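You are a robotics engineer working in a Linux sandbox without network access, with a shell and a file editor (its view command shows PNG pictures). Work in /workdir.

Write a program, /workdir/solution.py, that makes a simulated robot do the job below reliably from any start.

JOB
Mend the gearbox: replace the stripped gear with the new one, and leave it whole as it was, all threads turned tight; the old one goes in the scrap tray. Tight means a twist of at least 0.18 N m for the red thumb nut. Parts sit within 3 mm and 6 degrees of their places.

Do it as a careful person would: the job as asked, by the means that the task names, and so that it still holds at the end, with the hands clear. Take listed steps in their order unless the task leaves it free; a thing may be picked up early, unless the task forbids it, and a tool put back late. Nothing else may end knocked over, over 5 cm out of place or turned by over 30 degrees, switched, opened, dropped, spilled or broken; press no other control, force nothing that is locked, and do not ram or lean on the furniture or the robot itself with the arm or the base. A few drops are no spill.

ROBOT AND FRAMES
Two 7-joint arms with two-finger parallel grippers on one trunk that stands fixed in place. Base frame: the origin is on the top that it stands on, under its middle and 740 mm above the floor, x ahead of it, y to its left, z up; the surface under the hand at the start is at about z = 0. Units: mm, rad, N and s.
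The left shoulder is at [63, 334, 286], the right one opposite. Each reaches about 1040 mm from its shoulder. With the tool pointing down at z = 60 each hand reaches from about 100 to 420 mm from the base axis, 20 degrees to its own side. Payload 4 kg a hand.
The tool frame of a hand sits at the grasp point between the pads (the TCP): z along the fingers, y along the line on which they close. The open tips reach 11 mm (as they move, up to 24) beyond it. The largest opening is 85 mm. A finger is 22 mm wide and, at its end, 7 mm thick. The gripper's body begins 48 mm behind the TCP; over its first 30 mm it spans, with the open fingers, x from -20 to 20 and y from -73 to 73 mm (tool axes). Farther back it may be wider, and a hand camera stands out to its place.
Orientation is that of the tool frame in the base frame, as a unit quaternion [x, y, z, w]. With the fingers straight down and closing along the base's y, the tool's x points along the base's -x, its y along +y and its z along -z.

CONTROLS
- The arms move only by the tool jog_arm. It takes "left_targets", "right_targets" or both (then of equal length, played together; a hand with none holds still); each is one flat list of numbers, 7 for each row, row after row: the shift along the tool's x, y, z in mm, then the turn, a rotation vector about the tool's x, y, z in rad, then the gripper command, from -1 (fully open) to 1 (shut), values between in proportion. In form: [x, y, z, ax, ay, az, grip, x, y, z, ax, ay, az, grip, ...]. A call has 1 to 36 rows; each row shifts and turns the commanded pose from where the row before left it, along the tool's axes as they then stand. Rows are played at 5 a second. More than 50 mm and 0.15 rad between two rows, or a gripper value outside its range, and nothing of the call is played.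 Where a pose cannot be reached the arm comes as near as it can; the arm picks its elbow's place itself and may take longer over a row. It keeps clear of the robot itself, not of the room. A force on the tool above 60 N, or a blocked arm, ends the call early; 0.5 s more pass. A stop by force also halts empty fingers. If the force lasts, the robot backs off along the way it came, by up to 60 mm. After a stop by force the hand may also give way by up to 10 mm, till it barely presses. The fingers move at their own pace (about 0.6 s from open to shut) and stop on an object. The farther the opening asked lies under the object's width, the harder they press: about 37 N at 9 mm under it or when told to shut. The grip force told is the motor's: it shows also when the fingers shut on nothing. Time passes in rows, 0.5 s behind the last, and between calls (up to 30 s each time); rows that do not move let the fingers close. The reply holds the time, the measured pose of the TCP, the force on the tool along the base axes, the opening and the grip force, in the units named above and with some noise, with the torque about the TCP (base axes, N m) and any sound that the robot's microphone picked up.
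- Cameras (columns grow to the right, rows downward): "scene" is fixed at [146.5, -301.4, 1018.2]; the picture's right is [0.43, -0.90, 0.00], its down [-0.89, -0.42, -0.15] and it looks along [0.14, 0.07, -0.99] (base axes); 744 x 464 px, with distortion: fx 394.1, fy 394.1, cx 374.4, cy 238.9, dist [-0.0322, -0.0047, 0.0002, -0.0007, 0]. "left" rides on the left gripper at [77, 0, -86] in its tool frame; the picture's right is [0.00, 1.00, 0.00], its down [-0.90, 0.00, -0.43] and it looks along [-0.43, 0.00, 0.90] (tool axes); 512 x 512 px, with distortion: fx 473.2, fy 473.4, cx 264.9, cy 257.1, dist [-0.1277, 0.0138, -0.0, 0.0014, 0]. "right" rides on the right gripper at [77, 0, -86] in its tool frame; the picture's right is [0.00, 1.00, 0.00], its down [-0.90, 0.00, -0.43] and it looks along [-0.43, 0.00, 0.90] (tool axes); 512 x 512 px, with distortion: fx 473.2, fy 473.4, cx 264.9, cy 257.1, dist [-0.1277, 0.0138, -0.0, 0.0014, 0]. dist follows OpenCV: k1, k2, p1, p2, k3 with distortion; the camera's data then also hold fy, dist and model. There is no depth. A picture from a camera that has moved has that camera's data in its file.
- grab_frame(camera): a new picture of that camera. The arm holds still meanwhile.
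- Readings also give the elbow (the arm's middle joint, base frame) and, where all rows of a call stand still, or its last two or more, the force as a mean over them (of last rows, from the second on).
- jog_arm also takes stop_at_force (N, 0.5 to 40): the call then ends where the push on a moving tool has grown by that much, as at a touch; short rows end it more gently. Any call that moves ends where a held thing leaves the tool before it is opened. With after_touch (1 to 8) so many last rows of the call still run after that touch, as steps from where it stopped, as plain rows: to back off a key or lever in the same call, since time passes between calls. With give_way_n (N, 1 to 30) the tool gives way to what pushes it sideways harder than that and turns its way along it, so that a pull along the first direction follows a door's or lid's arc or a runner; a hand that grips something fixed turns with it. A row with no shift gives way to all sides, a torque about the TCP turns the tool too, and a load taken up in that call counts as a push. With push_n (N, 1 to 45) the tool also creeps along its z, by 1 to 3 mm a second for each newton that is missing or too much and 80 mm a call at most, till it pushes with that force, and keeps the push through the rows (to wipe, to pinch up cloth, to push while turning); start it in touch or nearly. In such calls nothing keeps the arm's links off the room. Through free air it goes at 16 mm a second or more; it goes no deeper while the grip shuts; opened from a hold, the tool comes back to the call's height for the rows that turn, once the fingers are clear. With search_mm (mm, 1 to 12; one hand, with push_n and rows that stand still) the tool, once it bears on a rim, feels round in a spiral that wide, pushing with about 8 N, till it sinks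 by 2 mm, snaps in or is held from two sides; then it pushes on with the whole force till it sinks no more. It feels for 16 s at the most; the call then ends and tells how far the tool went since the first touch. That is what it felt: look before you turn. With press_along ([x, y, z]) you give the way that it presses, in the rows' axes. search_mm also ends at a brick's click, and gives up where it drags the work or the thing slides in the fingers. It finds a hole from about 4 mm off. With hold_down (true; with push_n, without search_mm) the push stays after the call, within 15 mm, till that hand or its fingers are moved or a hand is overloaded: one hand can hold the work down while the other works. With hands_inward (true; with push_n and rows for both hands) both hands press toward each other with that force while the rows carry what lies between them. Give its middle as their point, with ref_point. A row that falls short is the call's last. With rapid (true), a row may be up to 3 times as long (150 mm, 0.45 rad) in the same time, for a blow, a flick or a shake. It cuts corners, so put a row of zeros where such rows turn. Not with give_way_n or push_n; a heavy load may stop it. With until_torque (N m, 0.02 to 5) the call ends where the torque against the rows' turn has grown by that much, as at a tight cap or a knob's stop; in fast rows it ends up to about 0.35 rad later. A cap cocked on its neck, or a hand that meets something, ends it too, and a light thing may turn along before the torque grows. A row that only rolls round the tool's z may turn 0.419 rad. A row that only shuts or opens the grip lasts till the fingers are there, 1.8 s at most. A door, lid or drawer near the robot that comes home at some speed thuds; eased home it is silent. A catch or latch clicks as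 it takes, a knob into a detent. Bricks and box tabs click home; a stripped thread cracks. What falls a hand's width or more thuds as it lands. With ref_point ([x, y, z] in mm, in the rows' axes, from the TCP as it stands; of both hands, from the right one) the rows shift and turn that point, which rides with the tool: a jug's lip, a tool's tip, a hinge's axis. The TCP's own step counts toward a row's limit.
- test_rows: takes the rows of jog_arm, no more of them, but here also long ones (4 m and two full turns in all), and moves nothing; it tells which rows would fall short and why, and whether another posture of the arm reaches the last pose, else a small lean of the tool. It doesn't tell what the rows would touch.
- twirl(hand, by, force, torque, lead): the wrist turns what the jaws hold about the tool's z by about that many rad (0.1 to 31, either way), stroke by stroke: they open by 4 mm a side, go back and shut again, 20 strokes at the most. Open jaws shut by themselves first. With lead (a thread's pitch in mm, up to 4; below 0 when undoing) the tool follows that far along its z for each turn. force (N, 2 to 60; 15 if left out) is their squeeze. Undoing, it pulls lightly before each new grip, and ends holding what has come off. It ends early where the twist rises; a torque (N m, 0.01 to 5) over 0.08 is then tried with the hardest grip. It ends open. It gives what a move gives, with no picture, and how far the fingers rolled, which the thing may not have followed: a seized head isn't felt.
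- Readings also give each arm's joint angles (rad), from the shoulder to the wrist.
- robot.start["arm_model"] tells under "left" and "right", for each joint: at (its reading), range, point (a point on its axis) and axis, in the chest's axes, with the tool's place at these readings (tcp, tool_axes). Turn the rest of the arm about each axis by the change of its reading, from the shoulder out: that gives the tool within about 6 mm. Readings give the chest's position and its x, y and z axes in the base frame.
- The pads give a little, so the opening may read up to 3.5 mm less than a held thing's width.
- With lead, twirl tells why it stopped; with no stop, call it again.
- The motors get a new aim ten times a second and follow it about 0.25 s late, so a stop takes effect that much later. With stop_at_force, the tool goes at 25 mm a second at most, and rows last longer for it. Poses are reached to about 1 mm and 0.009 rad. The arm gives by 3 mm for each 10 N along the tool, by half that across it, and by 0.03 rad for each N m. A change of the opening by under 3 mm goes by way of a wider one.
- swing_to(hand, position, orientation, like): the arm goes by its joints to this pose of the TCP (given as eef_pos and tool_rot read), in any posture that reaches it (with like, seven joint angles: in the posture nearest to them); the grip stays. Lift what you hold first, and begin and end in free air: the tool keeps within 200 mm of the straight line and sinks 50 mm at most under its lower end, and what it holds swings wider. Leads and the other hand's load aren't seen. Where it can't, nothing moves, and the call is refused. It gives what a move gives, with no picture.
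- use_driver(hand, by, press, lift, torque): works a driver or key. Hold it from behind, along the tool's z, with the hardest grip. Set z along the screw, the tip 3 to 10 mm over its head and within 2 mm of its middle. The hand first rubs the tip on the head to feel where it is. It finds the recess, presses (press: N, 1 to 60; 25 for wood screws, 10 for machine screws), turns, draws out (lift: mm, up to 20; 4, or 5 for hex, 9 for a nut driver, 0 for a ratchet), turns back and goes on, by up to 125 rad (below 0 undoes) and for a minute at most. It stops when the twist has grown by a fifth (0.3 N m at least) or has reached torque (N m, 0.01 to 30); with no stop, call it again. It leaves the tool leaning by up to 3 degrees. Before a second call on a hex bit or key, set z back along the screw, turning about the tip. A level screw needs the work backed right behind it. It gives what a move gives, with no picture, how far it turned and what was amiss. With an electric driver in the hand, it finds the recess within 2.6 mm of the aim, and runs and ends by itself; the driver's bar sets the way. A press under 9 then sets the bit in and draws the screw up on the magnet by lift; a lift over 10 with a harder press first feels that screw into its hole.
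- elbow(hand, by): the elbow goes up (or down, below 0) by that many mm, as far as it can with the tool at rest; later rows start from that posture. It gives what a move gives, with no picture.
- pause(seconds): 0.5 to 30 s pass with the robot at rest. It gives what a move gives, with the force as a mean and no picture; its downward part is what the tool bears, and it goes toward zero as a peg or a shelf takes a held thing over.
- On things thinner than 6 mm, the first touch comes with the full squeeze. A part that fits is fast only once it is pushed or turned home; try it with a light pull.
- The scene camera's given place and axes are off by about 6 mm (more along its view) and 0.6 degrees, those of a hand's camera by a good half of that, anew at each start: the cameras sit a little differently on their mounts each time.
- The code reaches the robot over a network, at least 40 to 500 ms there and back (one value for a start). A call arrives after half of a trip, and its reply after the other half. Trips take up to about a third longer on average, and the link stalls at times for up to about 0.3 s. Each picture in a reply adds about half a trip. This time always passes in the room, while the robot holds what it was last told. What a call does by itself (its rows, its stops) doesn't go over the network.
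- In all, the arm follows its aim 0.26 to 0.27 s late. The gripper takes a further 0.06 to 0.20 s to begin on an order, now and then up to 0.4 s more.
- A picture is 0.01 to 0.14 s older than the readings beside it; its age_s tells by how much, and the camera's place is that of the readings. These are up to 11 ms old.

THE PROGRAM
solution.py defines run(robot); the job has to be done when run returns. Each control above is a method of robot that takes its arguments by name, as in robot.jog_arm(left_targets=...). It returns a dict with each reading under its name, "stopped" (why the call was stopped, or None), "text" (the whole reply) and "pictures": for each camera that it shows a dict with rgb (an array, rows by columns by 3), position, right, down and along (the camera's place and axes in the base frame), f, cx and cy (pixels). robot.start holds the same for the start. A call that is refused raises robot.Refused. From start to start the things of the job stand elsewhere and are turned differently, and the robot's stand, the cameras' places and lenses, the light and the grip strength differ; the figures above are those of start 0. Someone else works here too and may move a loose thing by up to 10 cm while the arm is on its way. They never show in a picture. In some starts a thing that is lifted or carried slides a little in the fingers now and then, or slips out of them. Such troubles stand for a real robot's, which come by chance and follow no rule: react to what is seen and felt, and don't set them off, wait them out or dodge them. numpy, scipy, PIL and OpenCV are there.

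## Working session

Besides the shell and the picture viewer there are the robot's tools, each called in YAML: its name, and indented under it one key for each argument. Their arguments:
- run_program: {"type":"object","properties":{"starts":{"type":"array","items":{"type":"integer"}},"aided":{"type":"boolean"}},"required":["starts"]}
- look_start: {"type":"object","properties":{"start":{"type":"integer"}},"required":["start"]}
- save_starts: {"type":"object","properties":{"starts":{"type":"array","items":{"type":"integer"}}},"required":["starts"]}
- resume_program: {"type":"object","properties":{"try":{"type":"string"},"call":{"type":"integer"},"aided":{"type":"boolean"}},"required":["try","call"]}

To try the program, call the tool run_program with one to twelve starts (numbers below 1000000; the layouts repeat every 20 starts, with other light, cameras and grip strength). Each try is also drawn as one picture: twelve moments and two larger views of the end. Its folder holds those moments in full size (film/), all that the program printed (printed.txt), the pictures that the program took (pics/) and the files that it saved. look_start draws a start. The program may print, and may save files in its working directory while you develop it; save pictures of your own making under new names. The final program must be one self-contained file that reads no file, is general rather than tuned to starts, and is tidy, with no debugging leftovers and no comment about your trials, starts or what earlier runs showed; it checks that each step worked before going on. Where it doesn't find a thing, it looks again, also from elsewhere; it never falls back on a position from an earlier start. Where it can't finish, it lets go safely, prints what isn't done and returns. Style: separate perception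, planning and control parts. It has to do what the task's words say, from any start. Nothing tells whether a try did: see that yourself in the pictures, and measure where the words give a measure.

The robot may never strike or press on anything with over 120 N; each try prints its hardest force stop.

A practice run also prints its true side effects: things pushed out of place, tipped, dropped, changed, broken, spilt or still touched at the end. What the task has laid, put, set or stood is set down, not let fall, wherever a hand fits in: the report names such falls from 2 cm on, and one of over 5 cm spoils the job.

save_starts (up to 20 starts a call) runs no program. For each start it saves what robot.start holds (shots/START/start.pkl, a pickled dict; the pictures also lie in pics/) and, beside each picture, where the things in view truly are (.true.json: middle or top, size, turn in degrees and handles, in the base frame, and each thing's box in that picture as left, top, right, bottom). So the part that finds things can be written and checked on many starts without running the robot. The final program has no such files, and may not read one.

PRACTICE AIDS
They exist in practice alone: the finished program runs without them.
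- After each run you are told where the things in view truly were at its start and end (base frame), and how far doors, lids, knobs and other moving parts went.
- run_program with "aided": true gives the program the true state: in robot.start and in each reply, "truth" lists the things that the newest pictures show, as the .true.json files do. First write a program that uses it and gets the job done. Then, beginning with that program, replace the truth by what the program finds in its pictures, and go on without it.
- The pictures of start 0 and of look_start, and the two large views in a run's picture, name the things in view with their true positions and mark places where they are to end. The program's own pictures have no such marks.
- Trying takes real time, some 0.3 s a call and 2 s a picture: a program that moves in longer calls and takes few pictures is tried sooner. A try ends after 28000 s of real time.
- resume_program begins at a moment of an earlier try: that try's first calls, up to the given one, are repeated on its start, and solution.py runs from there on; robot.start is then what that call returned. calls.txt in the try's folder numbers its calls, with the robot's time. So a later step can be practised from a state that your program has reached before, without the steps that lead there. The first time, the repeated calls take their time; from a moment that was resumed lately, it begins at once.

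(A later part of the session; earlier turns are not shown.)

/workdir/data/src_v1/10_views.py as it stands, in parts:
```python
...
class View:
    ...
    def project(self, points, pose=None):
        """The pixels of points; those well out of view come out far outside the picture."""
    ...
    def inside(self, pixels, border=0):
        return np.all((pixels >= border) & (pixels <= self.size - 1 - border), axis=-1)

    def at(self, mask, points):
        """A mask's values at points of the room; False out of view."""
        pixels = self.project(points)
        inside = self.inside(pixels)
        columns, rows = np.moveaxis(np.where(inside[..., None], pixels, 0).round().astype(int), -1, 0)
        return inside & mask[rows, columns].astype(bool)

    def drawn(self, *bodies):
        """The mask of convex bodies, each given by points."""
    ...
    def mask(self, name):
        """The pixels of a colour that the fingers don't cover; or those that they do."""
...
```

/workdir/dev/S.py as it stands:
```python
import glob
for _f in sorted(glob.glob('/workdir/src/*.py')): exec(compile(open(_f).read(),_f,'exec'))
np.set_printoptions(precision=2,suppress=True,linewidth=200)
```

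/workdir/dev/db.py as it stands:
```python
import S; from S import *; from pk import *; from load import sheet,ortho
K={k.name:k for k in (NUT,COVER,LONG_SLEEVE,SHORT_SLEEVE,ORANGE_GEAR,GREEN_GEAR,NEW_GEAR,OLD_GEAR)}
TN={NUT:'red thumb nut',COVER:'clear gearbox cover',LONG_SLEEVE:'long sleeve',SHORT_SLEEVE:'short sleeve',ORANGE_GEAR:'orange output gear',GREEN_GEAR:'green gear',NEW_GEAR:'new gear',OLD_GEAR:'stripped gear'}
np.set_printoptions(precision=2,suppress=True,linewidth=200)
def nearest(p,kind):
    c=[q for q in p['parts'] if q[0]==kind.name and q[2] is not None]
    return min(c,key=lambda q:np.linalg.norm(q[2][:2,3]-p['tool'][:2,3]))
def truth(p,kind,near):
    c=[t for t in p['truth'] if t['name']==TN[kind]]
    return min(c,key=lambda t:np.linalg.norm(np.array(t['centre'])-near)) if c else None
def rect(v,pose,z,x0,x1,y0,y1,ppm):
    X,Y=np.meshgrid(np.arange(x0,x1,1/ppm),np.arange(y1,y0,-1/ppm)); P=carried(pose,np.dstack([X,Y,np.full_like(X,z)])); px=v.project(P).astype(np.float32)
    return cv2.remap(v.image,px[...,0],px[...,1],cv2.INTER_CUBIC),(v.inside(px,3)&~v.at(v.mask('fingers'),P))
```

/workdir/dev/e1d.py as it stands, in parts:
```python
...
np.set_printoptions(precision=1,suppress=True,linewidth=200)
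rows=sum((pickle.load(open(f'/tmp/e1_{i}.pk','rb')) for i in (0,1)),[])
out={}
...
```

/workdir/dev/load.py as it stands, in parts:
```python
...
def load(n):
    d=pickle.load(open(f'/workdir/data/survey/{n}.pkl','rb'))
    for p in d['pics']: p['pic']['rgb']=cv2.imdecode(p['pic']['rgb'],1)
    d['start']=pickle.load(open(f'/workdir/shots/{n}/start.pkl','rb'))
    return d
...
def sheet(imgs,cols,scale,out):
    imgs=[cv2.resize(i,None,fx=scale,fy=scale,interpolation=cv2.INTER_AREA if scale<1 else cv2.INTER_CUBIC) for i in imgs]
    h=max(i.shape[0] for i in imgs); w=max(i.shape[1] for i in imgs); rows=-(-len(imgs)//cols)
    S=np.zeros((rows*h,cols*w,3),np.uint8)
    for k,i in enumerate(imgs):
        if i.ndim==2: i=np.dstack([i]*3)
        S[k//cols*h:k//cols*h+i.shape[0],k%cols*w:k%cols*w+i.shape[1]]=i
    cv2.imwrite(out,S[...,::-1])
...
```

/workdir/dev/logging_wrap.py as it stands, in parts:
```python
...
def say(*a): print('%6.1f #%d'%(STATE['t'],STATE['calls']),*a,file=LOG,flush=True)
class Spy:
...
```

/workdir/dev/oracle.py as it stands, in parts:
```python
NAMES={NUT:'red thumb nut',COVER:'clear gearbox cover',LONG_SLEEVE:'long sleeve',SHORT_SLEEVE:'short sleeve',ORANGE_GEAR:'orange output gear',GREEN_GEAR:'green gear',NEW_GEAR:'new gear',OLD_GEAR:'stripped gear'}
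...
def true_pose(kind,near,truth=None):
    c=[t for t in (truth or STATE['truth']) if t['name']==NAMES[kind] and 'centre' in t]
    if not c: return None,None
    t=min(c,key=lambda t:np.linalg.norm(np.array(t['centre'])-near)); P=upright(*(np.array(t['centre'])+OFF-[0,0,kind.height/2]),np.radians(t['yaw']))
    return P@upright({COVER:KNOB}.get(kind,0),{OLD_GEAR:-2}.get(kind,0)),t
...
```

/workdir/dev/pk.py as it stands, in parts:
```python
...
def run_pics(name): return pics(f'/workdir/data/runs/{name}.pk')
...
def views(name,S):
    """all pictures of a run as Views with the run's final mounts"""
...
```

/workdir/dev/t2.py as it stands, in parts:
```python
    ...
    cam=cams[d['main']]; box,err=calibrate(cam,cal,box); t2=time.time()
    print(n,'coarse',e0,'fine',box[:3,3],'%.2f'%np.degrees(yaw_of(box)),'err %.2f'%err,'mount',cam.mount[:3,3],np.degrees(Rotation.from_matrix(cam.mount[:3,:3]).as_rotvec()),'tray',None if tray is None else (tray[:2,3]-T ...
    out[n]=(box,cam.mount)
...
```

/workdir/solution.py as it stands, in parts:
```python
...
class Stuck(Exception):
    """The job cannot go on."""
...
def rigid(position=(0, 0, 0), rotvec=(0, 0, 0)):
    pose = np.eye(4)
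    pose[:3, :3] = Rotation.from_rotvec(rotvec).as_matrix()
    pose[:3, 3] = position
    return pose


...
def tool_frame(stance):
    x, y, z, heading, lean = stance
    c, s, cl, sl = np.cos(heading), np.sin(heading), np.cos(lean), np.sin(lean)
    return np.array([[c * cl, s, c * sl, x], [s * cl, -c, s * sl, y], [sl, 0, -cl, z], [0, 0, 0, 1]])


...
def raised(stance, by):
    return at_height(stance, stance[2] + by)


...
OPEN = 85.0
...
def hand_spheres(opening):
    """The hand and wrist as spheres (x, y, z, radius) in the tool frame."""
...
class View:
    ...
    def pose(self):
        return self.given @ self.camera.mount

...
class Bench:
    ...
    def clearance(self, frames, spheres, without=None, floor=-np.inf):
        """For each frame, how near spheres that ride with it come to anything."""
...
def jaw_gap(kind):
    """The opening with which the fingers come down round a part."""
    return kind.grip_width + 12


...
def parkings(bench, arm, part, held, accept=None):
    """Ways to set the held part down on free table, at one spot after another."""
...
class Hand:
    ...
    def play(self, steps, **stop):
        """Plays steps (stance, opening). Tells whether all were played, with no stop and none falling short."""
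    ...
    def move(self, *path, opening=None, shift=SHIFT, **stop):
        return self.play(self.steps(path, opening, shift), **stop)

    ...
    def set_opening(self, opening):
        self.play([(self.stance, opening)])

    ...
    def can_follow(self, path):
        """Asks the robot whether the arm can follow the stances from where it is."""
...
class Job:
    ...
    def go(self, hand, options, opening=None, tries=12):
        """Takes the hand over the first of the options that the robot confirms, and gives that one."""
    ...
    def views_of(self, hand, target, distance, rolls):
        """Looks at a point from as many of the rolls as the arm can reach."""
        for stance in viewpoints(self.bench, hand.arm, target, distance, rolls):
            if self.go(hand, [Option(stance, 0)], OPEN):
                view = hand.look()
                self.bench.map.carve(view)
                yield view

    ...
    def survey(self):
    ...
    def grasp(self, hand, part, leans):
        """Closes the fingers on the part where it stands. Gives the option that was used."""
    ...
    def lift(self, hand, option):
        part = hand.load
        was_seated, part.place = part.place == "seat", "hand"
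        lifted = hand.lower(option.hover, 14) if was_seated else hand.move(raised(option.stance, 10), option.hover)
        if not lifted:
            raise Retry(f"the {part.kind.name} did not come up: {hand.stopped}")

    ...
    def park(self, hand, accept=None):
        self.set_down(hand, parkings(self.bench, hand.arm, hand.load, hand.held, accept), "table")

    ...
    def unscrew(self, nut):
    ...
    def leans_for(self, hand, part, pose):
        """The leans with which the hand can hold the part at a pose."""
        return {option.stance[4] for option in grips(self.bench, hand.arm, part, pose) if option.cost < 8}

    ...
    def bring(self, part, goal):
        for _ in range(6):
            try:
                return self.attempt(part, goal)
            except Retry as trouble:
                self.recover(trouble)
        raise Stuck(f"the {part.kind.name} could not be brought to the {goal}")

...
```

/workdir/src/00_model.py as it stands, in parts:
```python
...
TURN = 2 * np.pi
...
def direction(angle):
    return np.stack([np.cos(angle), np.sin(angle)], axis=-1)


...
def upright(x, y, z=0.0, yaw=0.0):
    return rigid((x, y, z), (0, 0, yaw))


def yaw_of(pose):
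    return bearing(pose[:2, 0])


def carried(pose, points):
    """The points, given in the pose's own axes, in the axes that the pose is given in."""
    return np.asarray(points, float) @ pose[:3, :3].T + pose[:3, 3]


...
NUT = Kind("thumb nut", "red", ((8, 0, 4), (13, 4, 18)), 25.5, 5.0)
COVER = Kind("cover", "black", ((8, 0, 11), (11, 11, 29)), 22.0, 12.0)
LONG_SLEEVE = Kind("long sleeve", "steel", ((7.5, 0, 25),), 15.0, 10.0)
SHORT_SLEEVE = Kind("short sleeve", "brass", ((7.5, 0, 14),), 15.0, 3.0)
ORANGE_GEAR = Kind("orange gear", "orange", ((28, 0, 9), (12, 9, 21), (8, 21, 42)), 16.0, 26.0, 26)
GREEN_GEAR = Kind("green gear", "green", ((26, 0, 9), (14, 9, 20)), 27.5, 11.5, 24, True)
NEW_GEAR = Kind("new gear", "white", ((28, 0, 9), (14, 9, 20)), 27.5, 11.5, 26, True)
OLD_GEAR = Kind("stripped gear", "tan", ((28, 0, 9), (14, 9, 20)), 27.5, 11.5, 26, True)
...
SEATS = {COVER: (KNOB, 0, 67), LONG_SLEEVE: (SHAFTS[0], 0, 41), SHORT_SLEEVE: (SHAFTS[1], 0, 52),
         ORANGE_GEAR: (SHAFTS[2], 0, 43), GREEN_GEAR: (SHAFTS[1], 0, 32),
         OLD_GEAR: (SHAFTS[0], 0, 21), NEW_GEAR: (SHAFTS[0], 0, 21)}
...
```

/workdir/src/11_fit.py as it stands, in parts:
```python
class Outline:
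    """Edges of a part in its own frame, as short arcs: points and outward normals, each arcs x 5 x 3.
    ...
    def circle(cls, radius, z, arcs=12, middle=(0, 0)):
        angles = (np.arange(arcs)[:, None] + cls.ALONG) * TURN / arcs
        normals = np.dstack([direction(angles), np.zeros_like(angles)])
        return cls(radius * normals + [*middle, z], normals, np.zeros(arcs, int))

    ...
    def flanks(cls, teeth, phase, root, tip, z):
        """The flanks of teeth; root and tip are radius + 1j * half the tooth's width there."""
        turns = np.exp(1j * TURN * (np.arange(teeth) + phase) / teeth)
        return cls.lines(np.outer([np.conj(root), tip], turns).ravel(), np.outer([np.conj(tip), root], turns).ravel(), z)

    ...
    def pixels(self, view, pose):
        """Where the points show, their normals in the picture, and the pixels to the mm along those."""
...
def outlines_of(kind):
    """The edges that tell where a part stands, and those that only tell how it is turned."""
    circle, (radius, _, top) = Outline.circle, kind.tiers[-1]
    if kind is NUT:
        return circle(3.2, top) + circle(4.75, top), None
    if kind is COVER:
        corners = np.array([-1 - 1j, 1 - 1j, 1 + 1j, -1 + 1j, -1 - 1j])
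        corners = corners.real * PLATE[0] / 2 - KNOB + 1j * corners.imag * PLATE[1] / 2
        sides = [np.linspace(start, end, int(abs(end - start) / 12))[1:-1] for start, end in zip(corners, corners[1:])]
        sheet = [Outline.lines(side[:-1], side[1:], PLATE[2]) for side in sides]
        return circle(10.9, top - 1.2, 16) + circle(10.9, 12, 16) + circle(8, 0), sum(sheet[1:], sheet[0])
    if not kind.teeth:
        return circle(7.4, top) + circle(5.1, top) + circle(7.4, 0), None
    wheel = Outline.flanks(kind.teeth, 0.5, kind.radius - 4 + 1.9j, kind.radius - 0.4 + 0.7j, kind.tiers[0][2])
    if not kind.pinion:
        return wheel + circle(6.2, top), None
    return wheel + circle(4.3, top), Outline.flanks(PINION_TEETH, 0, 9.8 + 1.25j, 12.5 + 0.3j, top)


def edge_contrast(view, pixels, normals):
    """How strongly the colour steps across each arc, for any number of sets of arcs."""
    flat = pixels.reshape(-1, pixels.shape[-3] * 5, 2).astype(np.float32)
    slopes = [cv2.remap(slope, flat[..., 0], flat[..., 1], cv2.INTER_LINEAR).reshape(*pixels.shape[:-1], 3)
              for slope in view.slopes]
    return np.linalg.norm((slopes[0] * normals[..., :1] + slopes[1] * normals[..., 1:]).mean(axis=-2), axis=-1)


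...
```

View /workdir/dev/a.png

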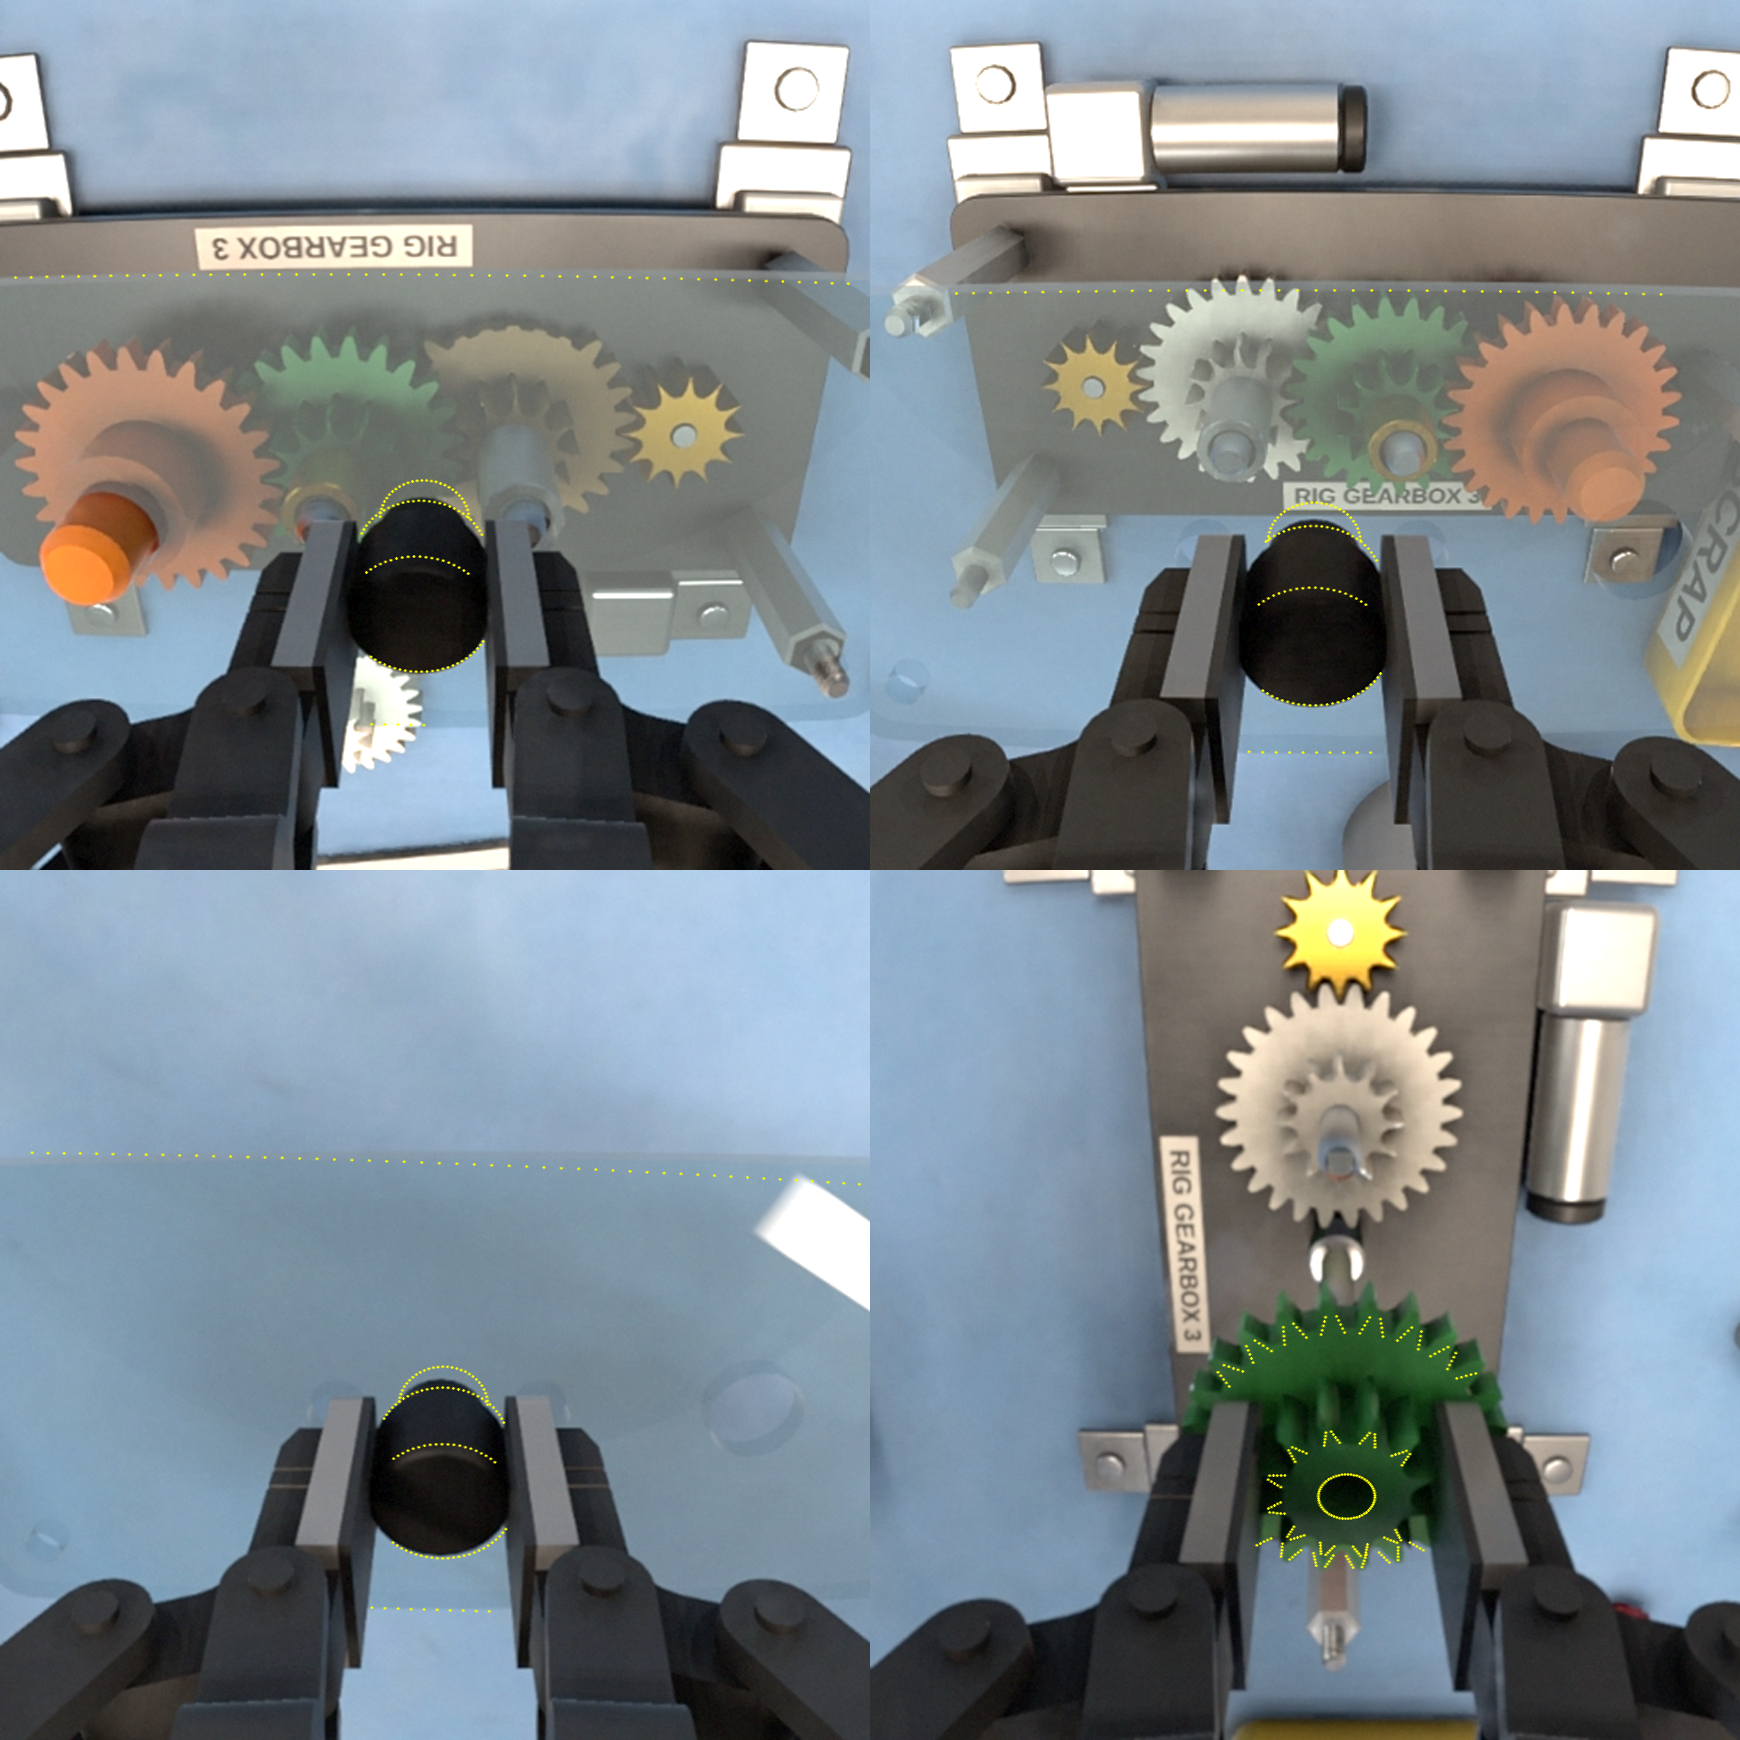

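```bash
cd /workdir/dev; cat > e3.py <<'E'
from db import *
import pickle
rows=sum((pickle.load(open(f'/tmp/e1_{i}.pk','rb')) for i in (0,1)),[])
V={run:views(run,S) for run in RUNS}
def scan(kind,make,rs,zs,sits=('hoverS','holdS','afterS'),use=None):
    tot=np.zeros((len(rs),len(zs)))
    for r in rows:
        if r['kind']!=kind.name or r['sit'] not in sits: continue
        p=V[r['run']][r['n']]; v=p['view']; M=r['M']
        if kind is not NUT and r['sit'][-1]=='S': M=upright(*carried(p['box'],SEATS[kind]),yaw_of(M))
        for i,a in enumerate(rs):
            for j,z in enumerate(zs):
                o=make(a,z)
                if i==j==0 or True: keep=make(np.median(rs),np.median(zs)); 
                pts=carried(M,keep.points); seen=(v.inside(v.project(pts),4)&~v.at(v.mask('fingers'),pts)).all(1)
                if use is not None: seen&=use(((keep.normals[:,2]@M[:3,:3].T)*(v.eye-pts[:,2])).sum(1))
                if seen.any(): px,n,_=o[seen].pixels(v,M); tot[i,j]+=np.tanh(edge_contrast(v,px,n)/.2).sum()
    i,j=np.unravel_index(tot.argmax(),tot.shape); print(kind.name,'best r %.2f z %.2f'%(rs[i],zs[j]),'range r',rs[[0,-1]],'z',zs[[0,-1]],'score %.0f med %.0f'%(tot.max(),np.median(tot)))
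C=lambda r,z:Outline.circle(r,z,16); ar=np.arange
near=lambda d:d>20; far=lambda d:d<20
scan(COVER,C,ar(9.6,11.5,.2),ar(26,30,.3),use=far); scan(COVER,C,ar(10,11.5,.2),ar(10,16,.4),use=near); scan(COVER,C,ar(7,9.1,.25),ar(3,7,.4),use=near)
for k in (LONG_SLEEVE,SHORT_SLEEVE):
    scan(k,C,ar(6.6,7.8,.15),k.height+ar(-1,2,.25)); scan(k,C,ar(4,5.6,.15),k.height+ar(-1,2,.25))
scan(ORANGE_GEAR,C,ar(5.8,7.2,.15),ar(40.5,44,.25)); scan(ORANGE_GEAR,C,ar(11,13.6,.25),ar(16,24,.5)); scan(GREEN_GEAR,C,ar(3.9,4.8,.1),ar(18.5,21.5,.25))
for k in (GREEN_GEAR,ORANGE_GEAR,OLD_GEAR):
    scan(k,lambda w,z:Outline.flanks(k.teeth,.5,k.radius-4+(1.9+w)*1j,k.radius-.4+(.7+w)*1j,z),ar(-.3,.5,.1),ar(7,10,.25))
scan(OLD_GEAR,lambda w,z:Outline.flanks(12,0,9.8+(1.25+w)*1j,12.5+(.3+w)*1j,z),ar(-.4,.5,.1),ar(18,21.5,.3))
E
python3 e3.py
```

```text
bash:  4027 Killed                     python3 e3.py
```

```bash
cd /workdir/dev; free -m | head -2; python3 - <<'E'
s=open('e3.py').read()
s=s.replace("V={run:views(run,S) for run in RUNS}","""V={}
for run in RUNS[::2]:
    P=views(run,S); V[run]={r['n']:P[r['n']] for r in rows if r['run']==run and r['sit'] in ('hoverS','holdS','afterS') and r['kind']!='thumb nut'}; del P
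rows=[r for r in rows if r['run'] in V]""")
open('e3.py','w').write(s)
E
python3 e3.py
```

```text
               total        used        free      shared  buff/cache   available
Mem:            3987         235        3857          13          38        3752
cover best r 10.60 z 28.10 range r [ 9.6 11.4] z [26.  29.9] score 109 med 81
cover best r 10.00 z 10.40 range r [10.  11.4] z [10.  15.6] score 69 med 50
cover best r 8.00 z 5.80 range r [7. 9.] z [3.  6.6] score 81 med 53
long sleeve best r 7.35 z 25.75 range r [6.6 7.8] z [24.   26.75] score 143 med 121
long sleeve best r 5.20 z 25.75 range r [4.  5.5] z [24.   26.75] score 193 med 148
short sleeve best r 7.20 z 14.75 range r [6.6 7.8] z [13.   15.75] score 195 med 163
short sleeve best r 5.05 z 15.00 range r [4.  5.5] z [13.   15.75] score 197 med 170
orange gear best r 6.10 z 42.25 range r [5.8  7.15] z [40.5  43.75] score 130 med 93
orange gear best r 13.00 z 23.50 range r [11.  13.5] z [16.  23.5] score 53 med 35
green gear best r 4.40 z 20.25 range r [3.9 4.7] z [18.5  21.25] score 108 med 102
green gear best r 0.20 z 8.25 range r [-0.3  0.4] z [7.   9.75] score 456 med 405
orange gear best r 0.30 z 8.25 range r [-0.3  0.4] z [7.   9.75] score 647 med 567
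stripped gear best r 0.20 z 8.25 range r [-0.3  0.4] z [7.   9.75] score 332 med 298
stripped gear best r -0.00 z 20.10 range r [-0.4  0.4] z [18.  21.3] score 170 med 145
```

```bash
cd /workdir; python3 - <<'E'
s=open('src/00_model.py').read()
s=s.replace('((8, 0, 11), (11, 11, 29))','((8, 5, 11), (11, 11, 29))').replace('((7.5, 0, 25),)','((7.5, 0, 25.5),)').replace('((7.5, 0, 14),)','((7.5, 0, 14.5),)')
s=s.replace('((28, 0, 9), (12, 9, 21), (8, 21, 42))','((28, 0, 8.2), (13, 8.2, 24), (8, 24, 42))').replace('0, 9), (14, 9, 20))','0, 8.2), (14, 8.2, 20))')
open('src/00_model.py','w').write(s)
s=open('src/11_fit.py').read()
s=s.replace("circle(10.9, top - 1.2, 16) + circle(10.9, 12, 16) + circle(8, 0)","circle(10.6, top - 0.9, 16) + circle(10.6, 11.5, 16) + circle(8, 5.4)")
s=s.replace("kind.radius - 4 + 1.9j, kind.radius - 0.4 + 0.7j","kind.radius - 4 + 2.15j, kind.radius - 0.4 + 0.9j").replace("circle(7.4, top) + circle(5.1, top)","circle(7.3, top) + circle(5.1, top)")
open('src/11_fit.py','w').write(s)
E
cd dev; cat > e4.py <<'E'
from db import *
import pickle
rows=sum((pickle.load(open(f'/tmp/e1_{i}.pk','rb')) for i in (0,1)),[])
D={}
def body(kind,M,shrink=1.2): return [carried(M,[(*(r-shrink-(4 if r>20 else 0))*direction(a),z) for a in np.arange(16)*TURN/16 for z in (b+1,t-.5)]) for r,b,t in kind.tiers]
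for run in RUNS:
    P=views(run,S)
    for r in rows:
        if r['run']!=run or r['sit'] not in ('afterT','hoverT'): continue
        v=P[r['n']]['view']; k=K[r['kind']]; L=np.log(cv2.GaussianBlur(v.image,(0,0),.8)+4)
        m=v.drawn(*body(k,r['M']))&~v.mask('fingers'); x=L[m]; D.setdefault(k.name,[]).append(x[::max(1,len(x)//400)])
        m=v.drawn(carried(r['M'],[(*(k.radius+22)*direction(a),0) for a in np.arange(16)*TURN/16]))&~v.drawn(*body(k,r['M'],-7 if k.teeth else -3))&~v.mask('fingers'); x=L[m]
        if k is not OLD_GEAR: D.setdefault('sheet' if k is COVER else 'table',[]).append(x[::max(1,len(x)//400)])
    for p in P[33:]:
        if p['cam']=='scene': continue
        v=p['view']; L=np.log(cv2.GaussianBlur(v.image,(0,0),.8)+4)
        if 'stripped gear/set_down' in p['tag']:
            for t in p['truth']:
                if t['name']=='scrap tray':
                    m=v.drawn(carried(upright(*t['centre'][:2],4,np.radians(t['yaw'])),[(x,y,0) for x in(-50,50) for y in (-45,45)]))&~v.mask('fingers')&~v.drawn(*body(OLD_GEAR,p['tool']@p['held'] if p['load'] else nearest(p,OLD_GEAR)[2],-8)); D.setdefault('tray',[]).append(L[m][::20])
        if 'new gear/insert' in p['tag'] and not p['load']:
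            m=v.drawn(carried(p['box'],[(x,y,20) for x in(-80,70) for y in (30,42)]))&~v.mask('fingers'); D.setdefault('plate',[]).append(L[m][::20])
    del P
pickle.dump(D,open('/tmp/e4.pk','wb'))
ims=[]
for k,x in D.items():
    x=np.vstack(x); im=np.zeros((330,400,3),np.uint8)
    for g in np.arange(-1,2.01,.25):
        cv2.line(im,(int((g+1)*140),0),(int((g+1)*140),330),(70,70,70) if g else (150,150,150)); cv2.line(im,(0,int(260-g*140)),(400,int(260-g*140)),(70,70,70) if g else (150,150,150))
    col=cv2.applyColorMap(np.clip((x.max(1)-2.3)/3.2*255,0,255).astype(np.uint8)[:,None],cv2.COLORMAP_JET)[:,0,::-1]
    X=np.clip(((x[:,0]-x[:,1]+1)*140).astype(int),0,399); Y=np.clip((260-(x[:,1]-x[:,2])*140).astype(int),0,329); im[Y,X]=col
    cv2.putText(im,k+' lvl %s'%np.exp(np.percentile(x.max(1),[5,50,95])).round().astype(int),(4,16),0,.5,(255,255,255),1); ims.append(im)
sheet(ims,4,1,'a.png')
E
python3 e4.py
```

```text
Traceback (most recent call last):
  File "/workdir/dev/e4.py", line 20, in <module>
    m=v.drawn(carried(upright(*t['centre'][:2],4,np.radians(t['yaw'])),[(x,y,0) for x in(-50,50) for y in (-45,45)]))&~v.mask('fingers')&~v.drawn(*body(OLD_GEAR,p['tool']@p['held'] if p['load'] else nearest(p,OLD_GEAR)[2],-8)); D.setdefault('tray',[]).append(L[m][::20])
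                               ~^^^^^^^^^^
KeyError: 'centre'
```

View /workdir/dev/a.png

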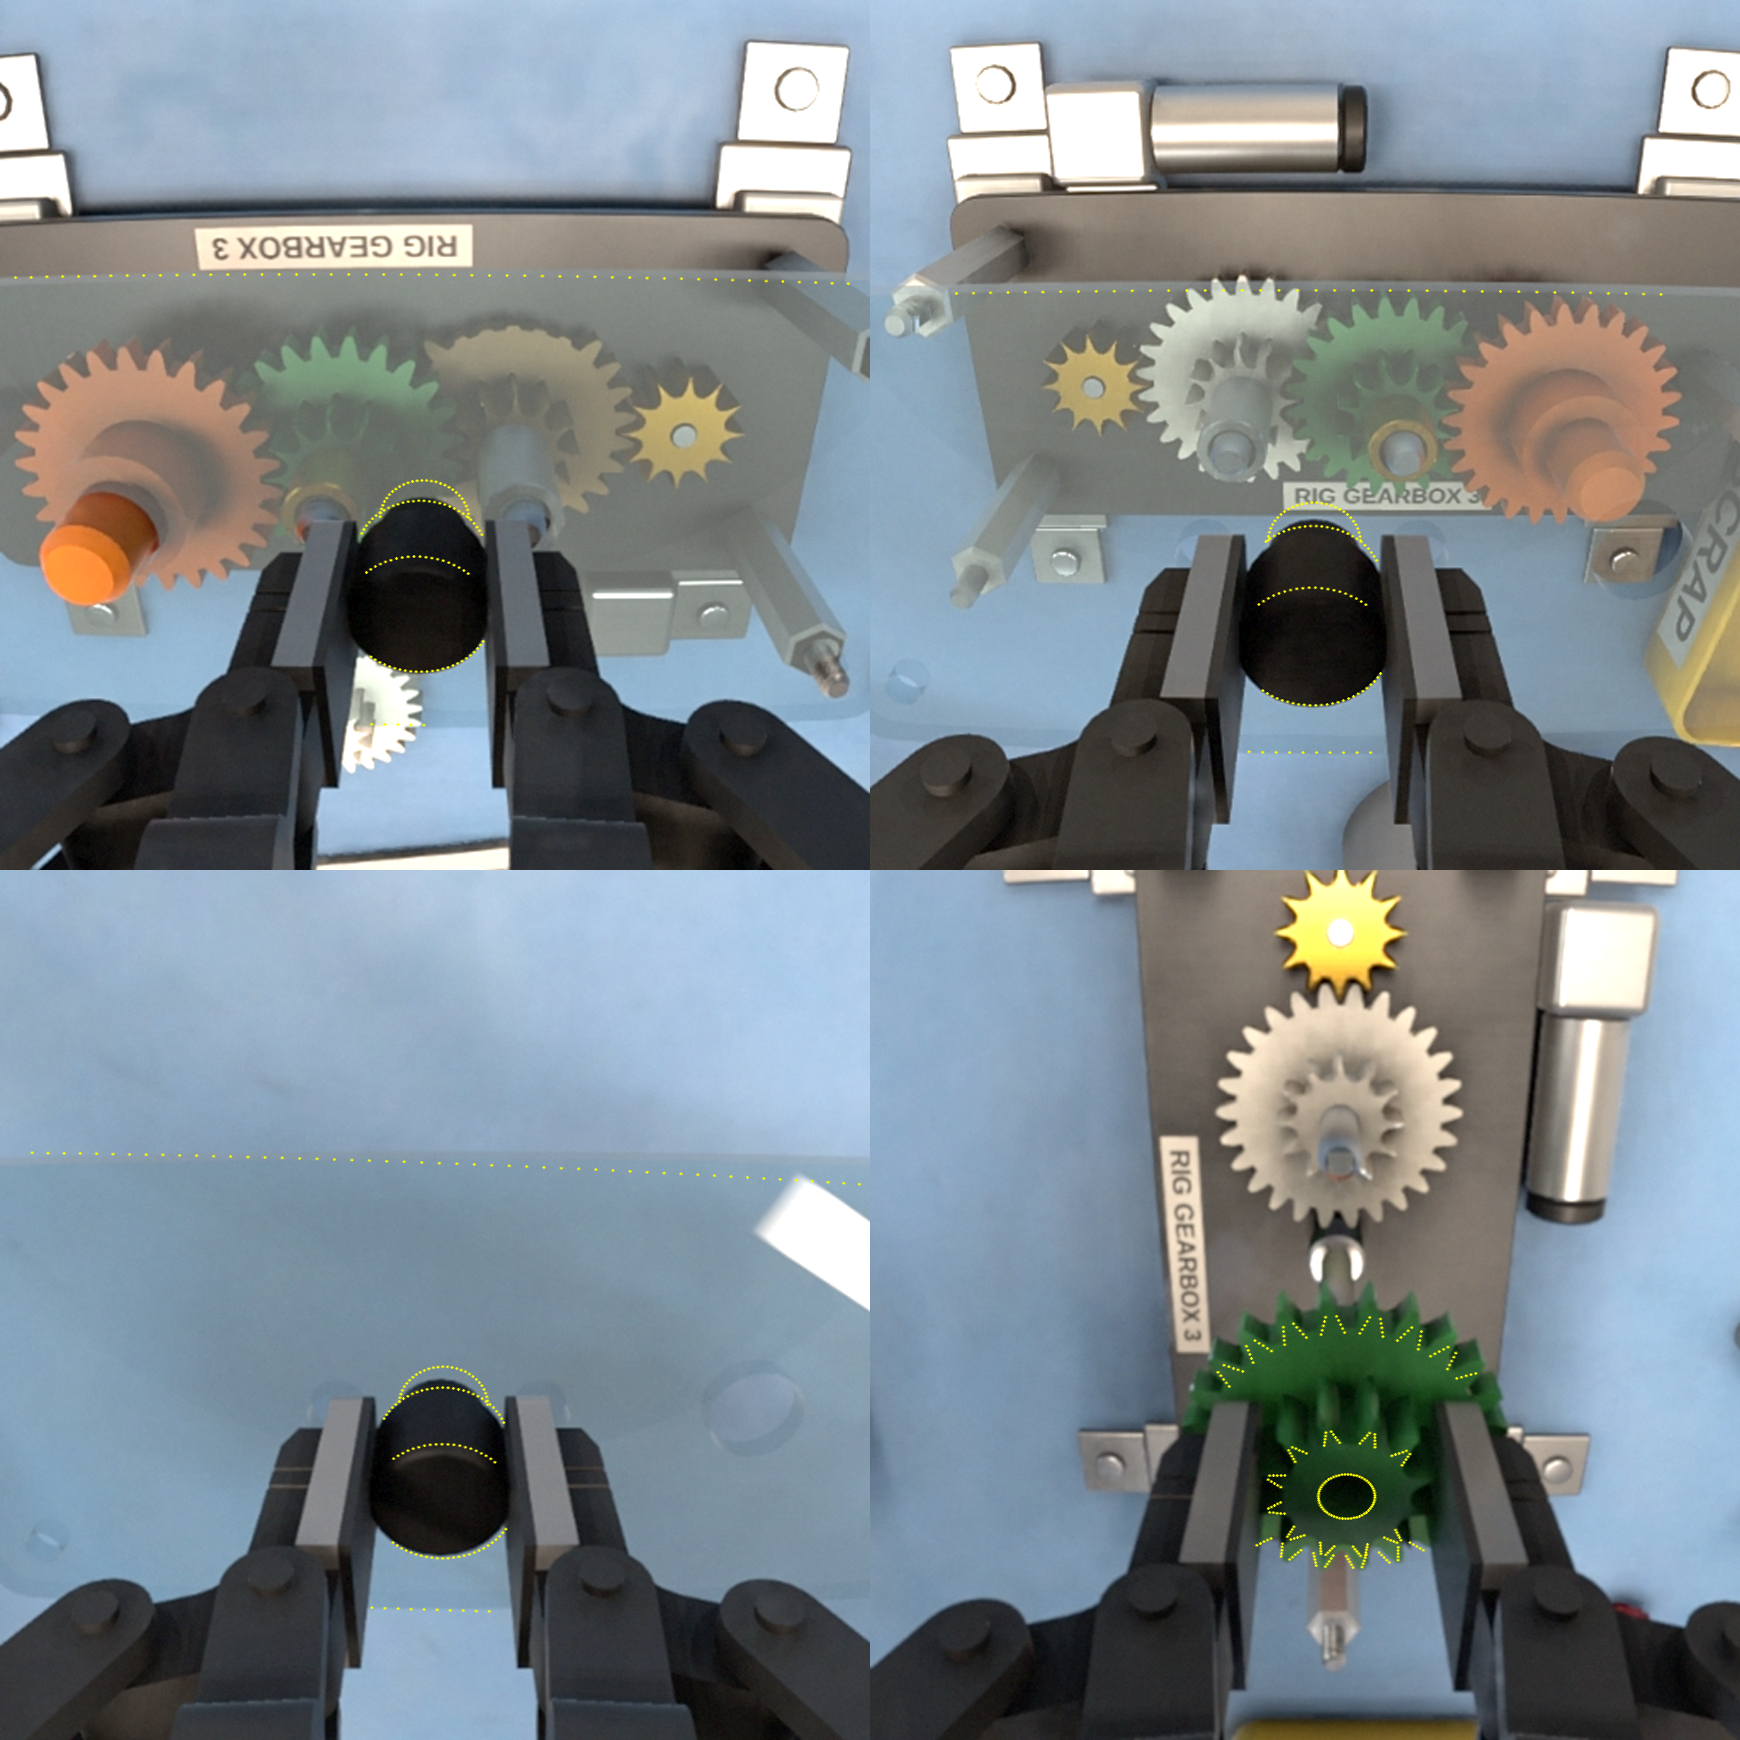

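```bash
cd /workdir/dev; python3 - <<'E'
from db import *
P=run_pics('015_start2')
print([t for t in P[66]['truth'] if 'tray' in t['name']])
E
sed -i "s/if t\['name'\]=='scrap tray':/if t['name']=='scrap tray' and 'centre' in t:/" e4.py; python3 e4.py && echo ok
```

```text
[{'name': 'scrap tray', 'top': [230.0, -230.0, 4.0], 'size': [118.0, 98.0], 'yaw': -90.0}, {'name': 'scrap tray', 'centre': [230.0, -230.0, 18.0], 'size': [130.0, 110.0, 35.0], 'yaw': -90.0, 'tilt': 0, 'foot_top_z': [0.0, 35.0]}]
ok
```

View /workdir/dev/a.png

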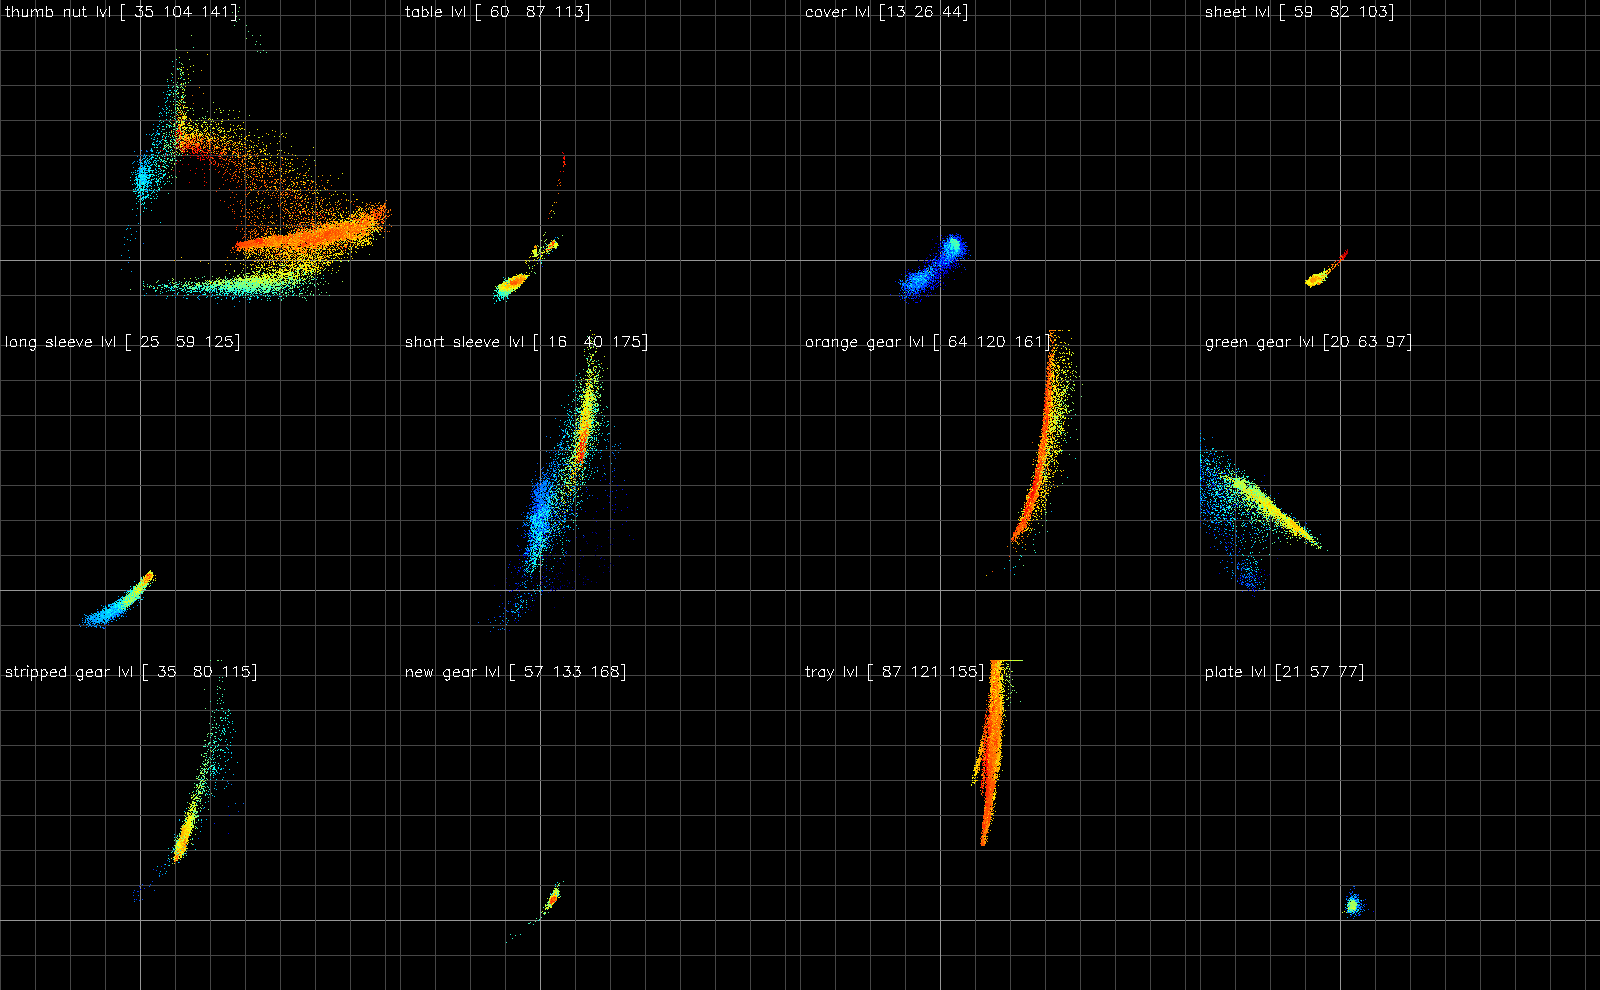

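```bash
cd /workdir; cat > dev/drop_exp.py <<'E'

rng=None
def dropped(job,hand,part):
    mode=rng.choice(['lean','fly','seat'],p=[.4,.35,.25] if part.kind is not COVER else [0,.6,.4]); STATE['tag']='/drop:%s:%s'%(part.kind.name,mode)
    if part is job.new and mode=='seat': mode='lean'
    if mode=='seat':
        a=rng.uniform(0,TURN); hand.move(hand.stance+[*rng.uniform(2,16)*direction(a),0,0,0]); hand.set_opening(jaw_gap(part.kind))
    else:
        start=hand.stance; o=job.go(hand,parkings(job.bench,hand.arm,part,hand.held))
        if o is None: raise Stuck('no park')
        if mode=='lean':
            for sgn in (1,-1):
                st=hand.stance+[0,0,-8,0,sgn*rng.uniform(.6,.95)]
                if hand.can_follow([st]) and job.bench.clearance([tool_frame(st)],hand_spheres(40))[0]>10: hand.move(st); break
            up=hand.stance.copy(); hand.set_opening(jaw_gap(part.kind)); up[2]+=30; hand.move(up); up=up.copy(); up[4]=0; hand.move(up)
        else:
            d=start[:2]-hand.stance[:2]; d=d/np.linalg.norm(d); e=raised(hand.stance,25); hand.move(e); b=e+[*d*80,0,0,0]; hand.move(b)
            hand.play([(b+(e-b)*f,0 if f<.4 else jaw_gap(part.kind)) for f in (.33,.66,1,1.3)])
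    last=hand.pose[:3,3]*[1,1,0]; hand.load=None; part.place='table'; part.pose=None; hand.set_opening(OPEN); hand.move(raised(hand.stance,50))
    others=[p.pose[:3,3] for p in job.bench.parts if p.kind is part.kind and p is not part]; found=None; base=STATE['tag']; STATE['tag']=base+'/far'
    for v in job.views_of(hand,last,330,(-2,0,2)):
        for t in STATE['truth']:
            if t['name']==NAMES[part.kind] and all(np.linalg.norm(np.array(t['centre'])[:2]-o[:2])>12 for o in others): found=t
    say('DROP',part.kind.name,mode,'from',last,found and (found['centre'],found['tilt'],found['yaw'],found['size']),'in box',found and carried(np.linalg.inv(job.bench.box),found['centre']))
    if found is None: return
    STATE['tag']=base+'/near'; list(job.views_of(hand,np.array(found['centre'])+rng.uniform(-6,6,3),170,(-2,-0.7,0.7,2)))
    P=true_pose(part.kind,np.zeros(3),[found])[0]
    if found['tilt']>5 and part.kind is not COVER: P=rigid(np.array(found['centre'])-[part.kind.height/2,0,0],(0,np.pi/2,0))
    part.pose=P; STATE['tag']=''
    if np.abs(carried(np.linalg.inv(job.bench.box),found['centre'])[:2]/[100,55]).max()<1 and found['tilt']<3 and np.linalg.norm(P[:3,3]-part.seat[:3,3])<4:
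        part.pose=upright(*part.seat[:3,3],yaw_of(P)); part.place='seat'; job.bring(part,'table')
def run(robot):
    global rng; rng=np.random.default_rng(int(abs(robot.start['left_eef_pos'][0])*10))
    job=STATE['job']=Job(Spy(robot))
    for t in robot.start['truth']:
        if 'centre' in t: SEEN.setdefault(t['name'],t)
    job.survey(); hand=job.main
    for part in [job.new]+job.nuts+[job.cover,job.long,job.short,job.orange,job.green,job.old]:
        try:
            if part.kind is NUT:
                job.unscrew(part)
                if part is not job.nuts[2]: job.park(hand); continue
            else: job.lift(hand,job.grasp(hand,part,sorted(job.leans_for(hand,part,part.pose))))
            dropped(job,hand,part)
        except Exception as e:
            say(traceback.format_exc()[-400:]); STATE['tag']=''
            if part.kind in (NUT,COVER): break
            hand.load=None; hand.set_opening(50); hand.move(raised(hand.stance,70))
E
cat data/src_v1/*.py dev/logging_wrap.py dev/oracle.py dev/drop_exp.py > solution.py; python3 -c "import ast;ast.parse(open('solution.py').read())"
```

```text
(no output)
```

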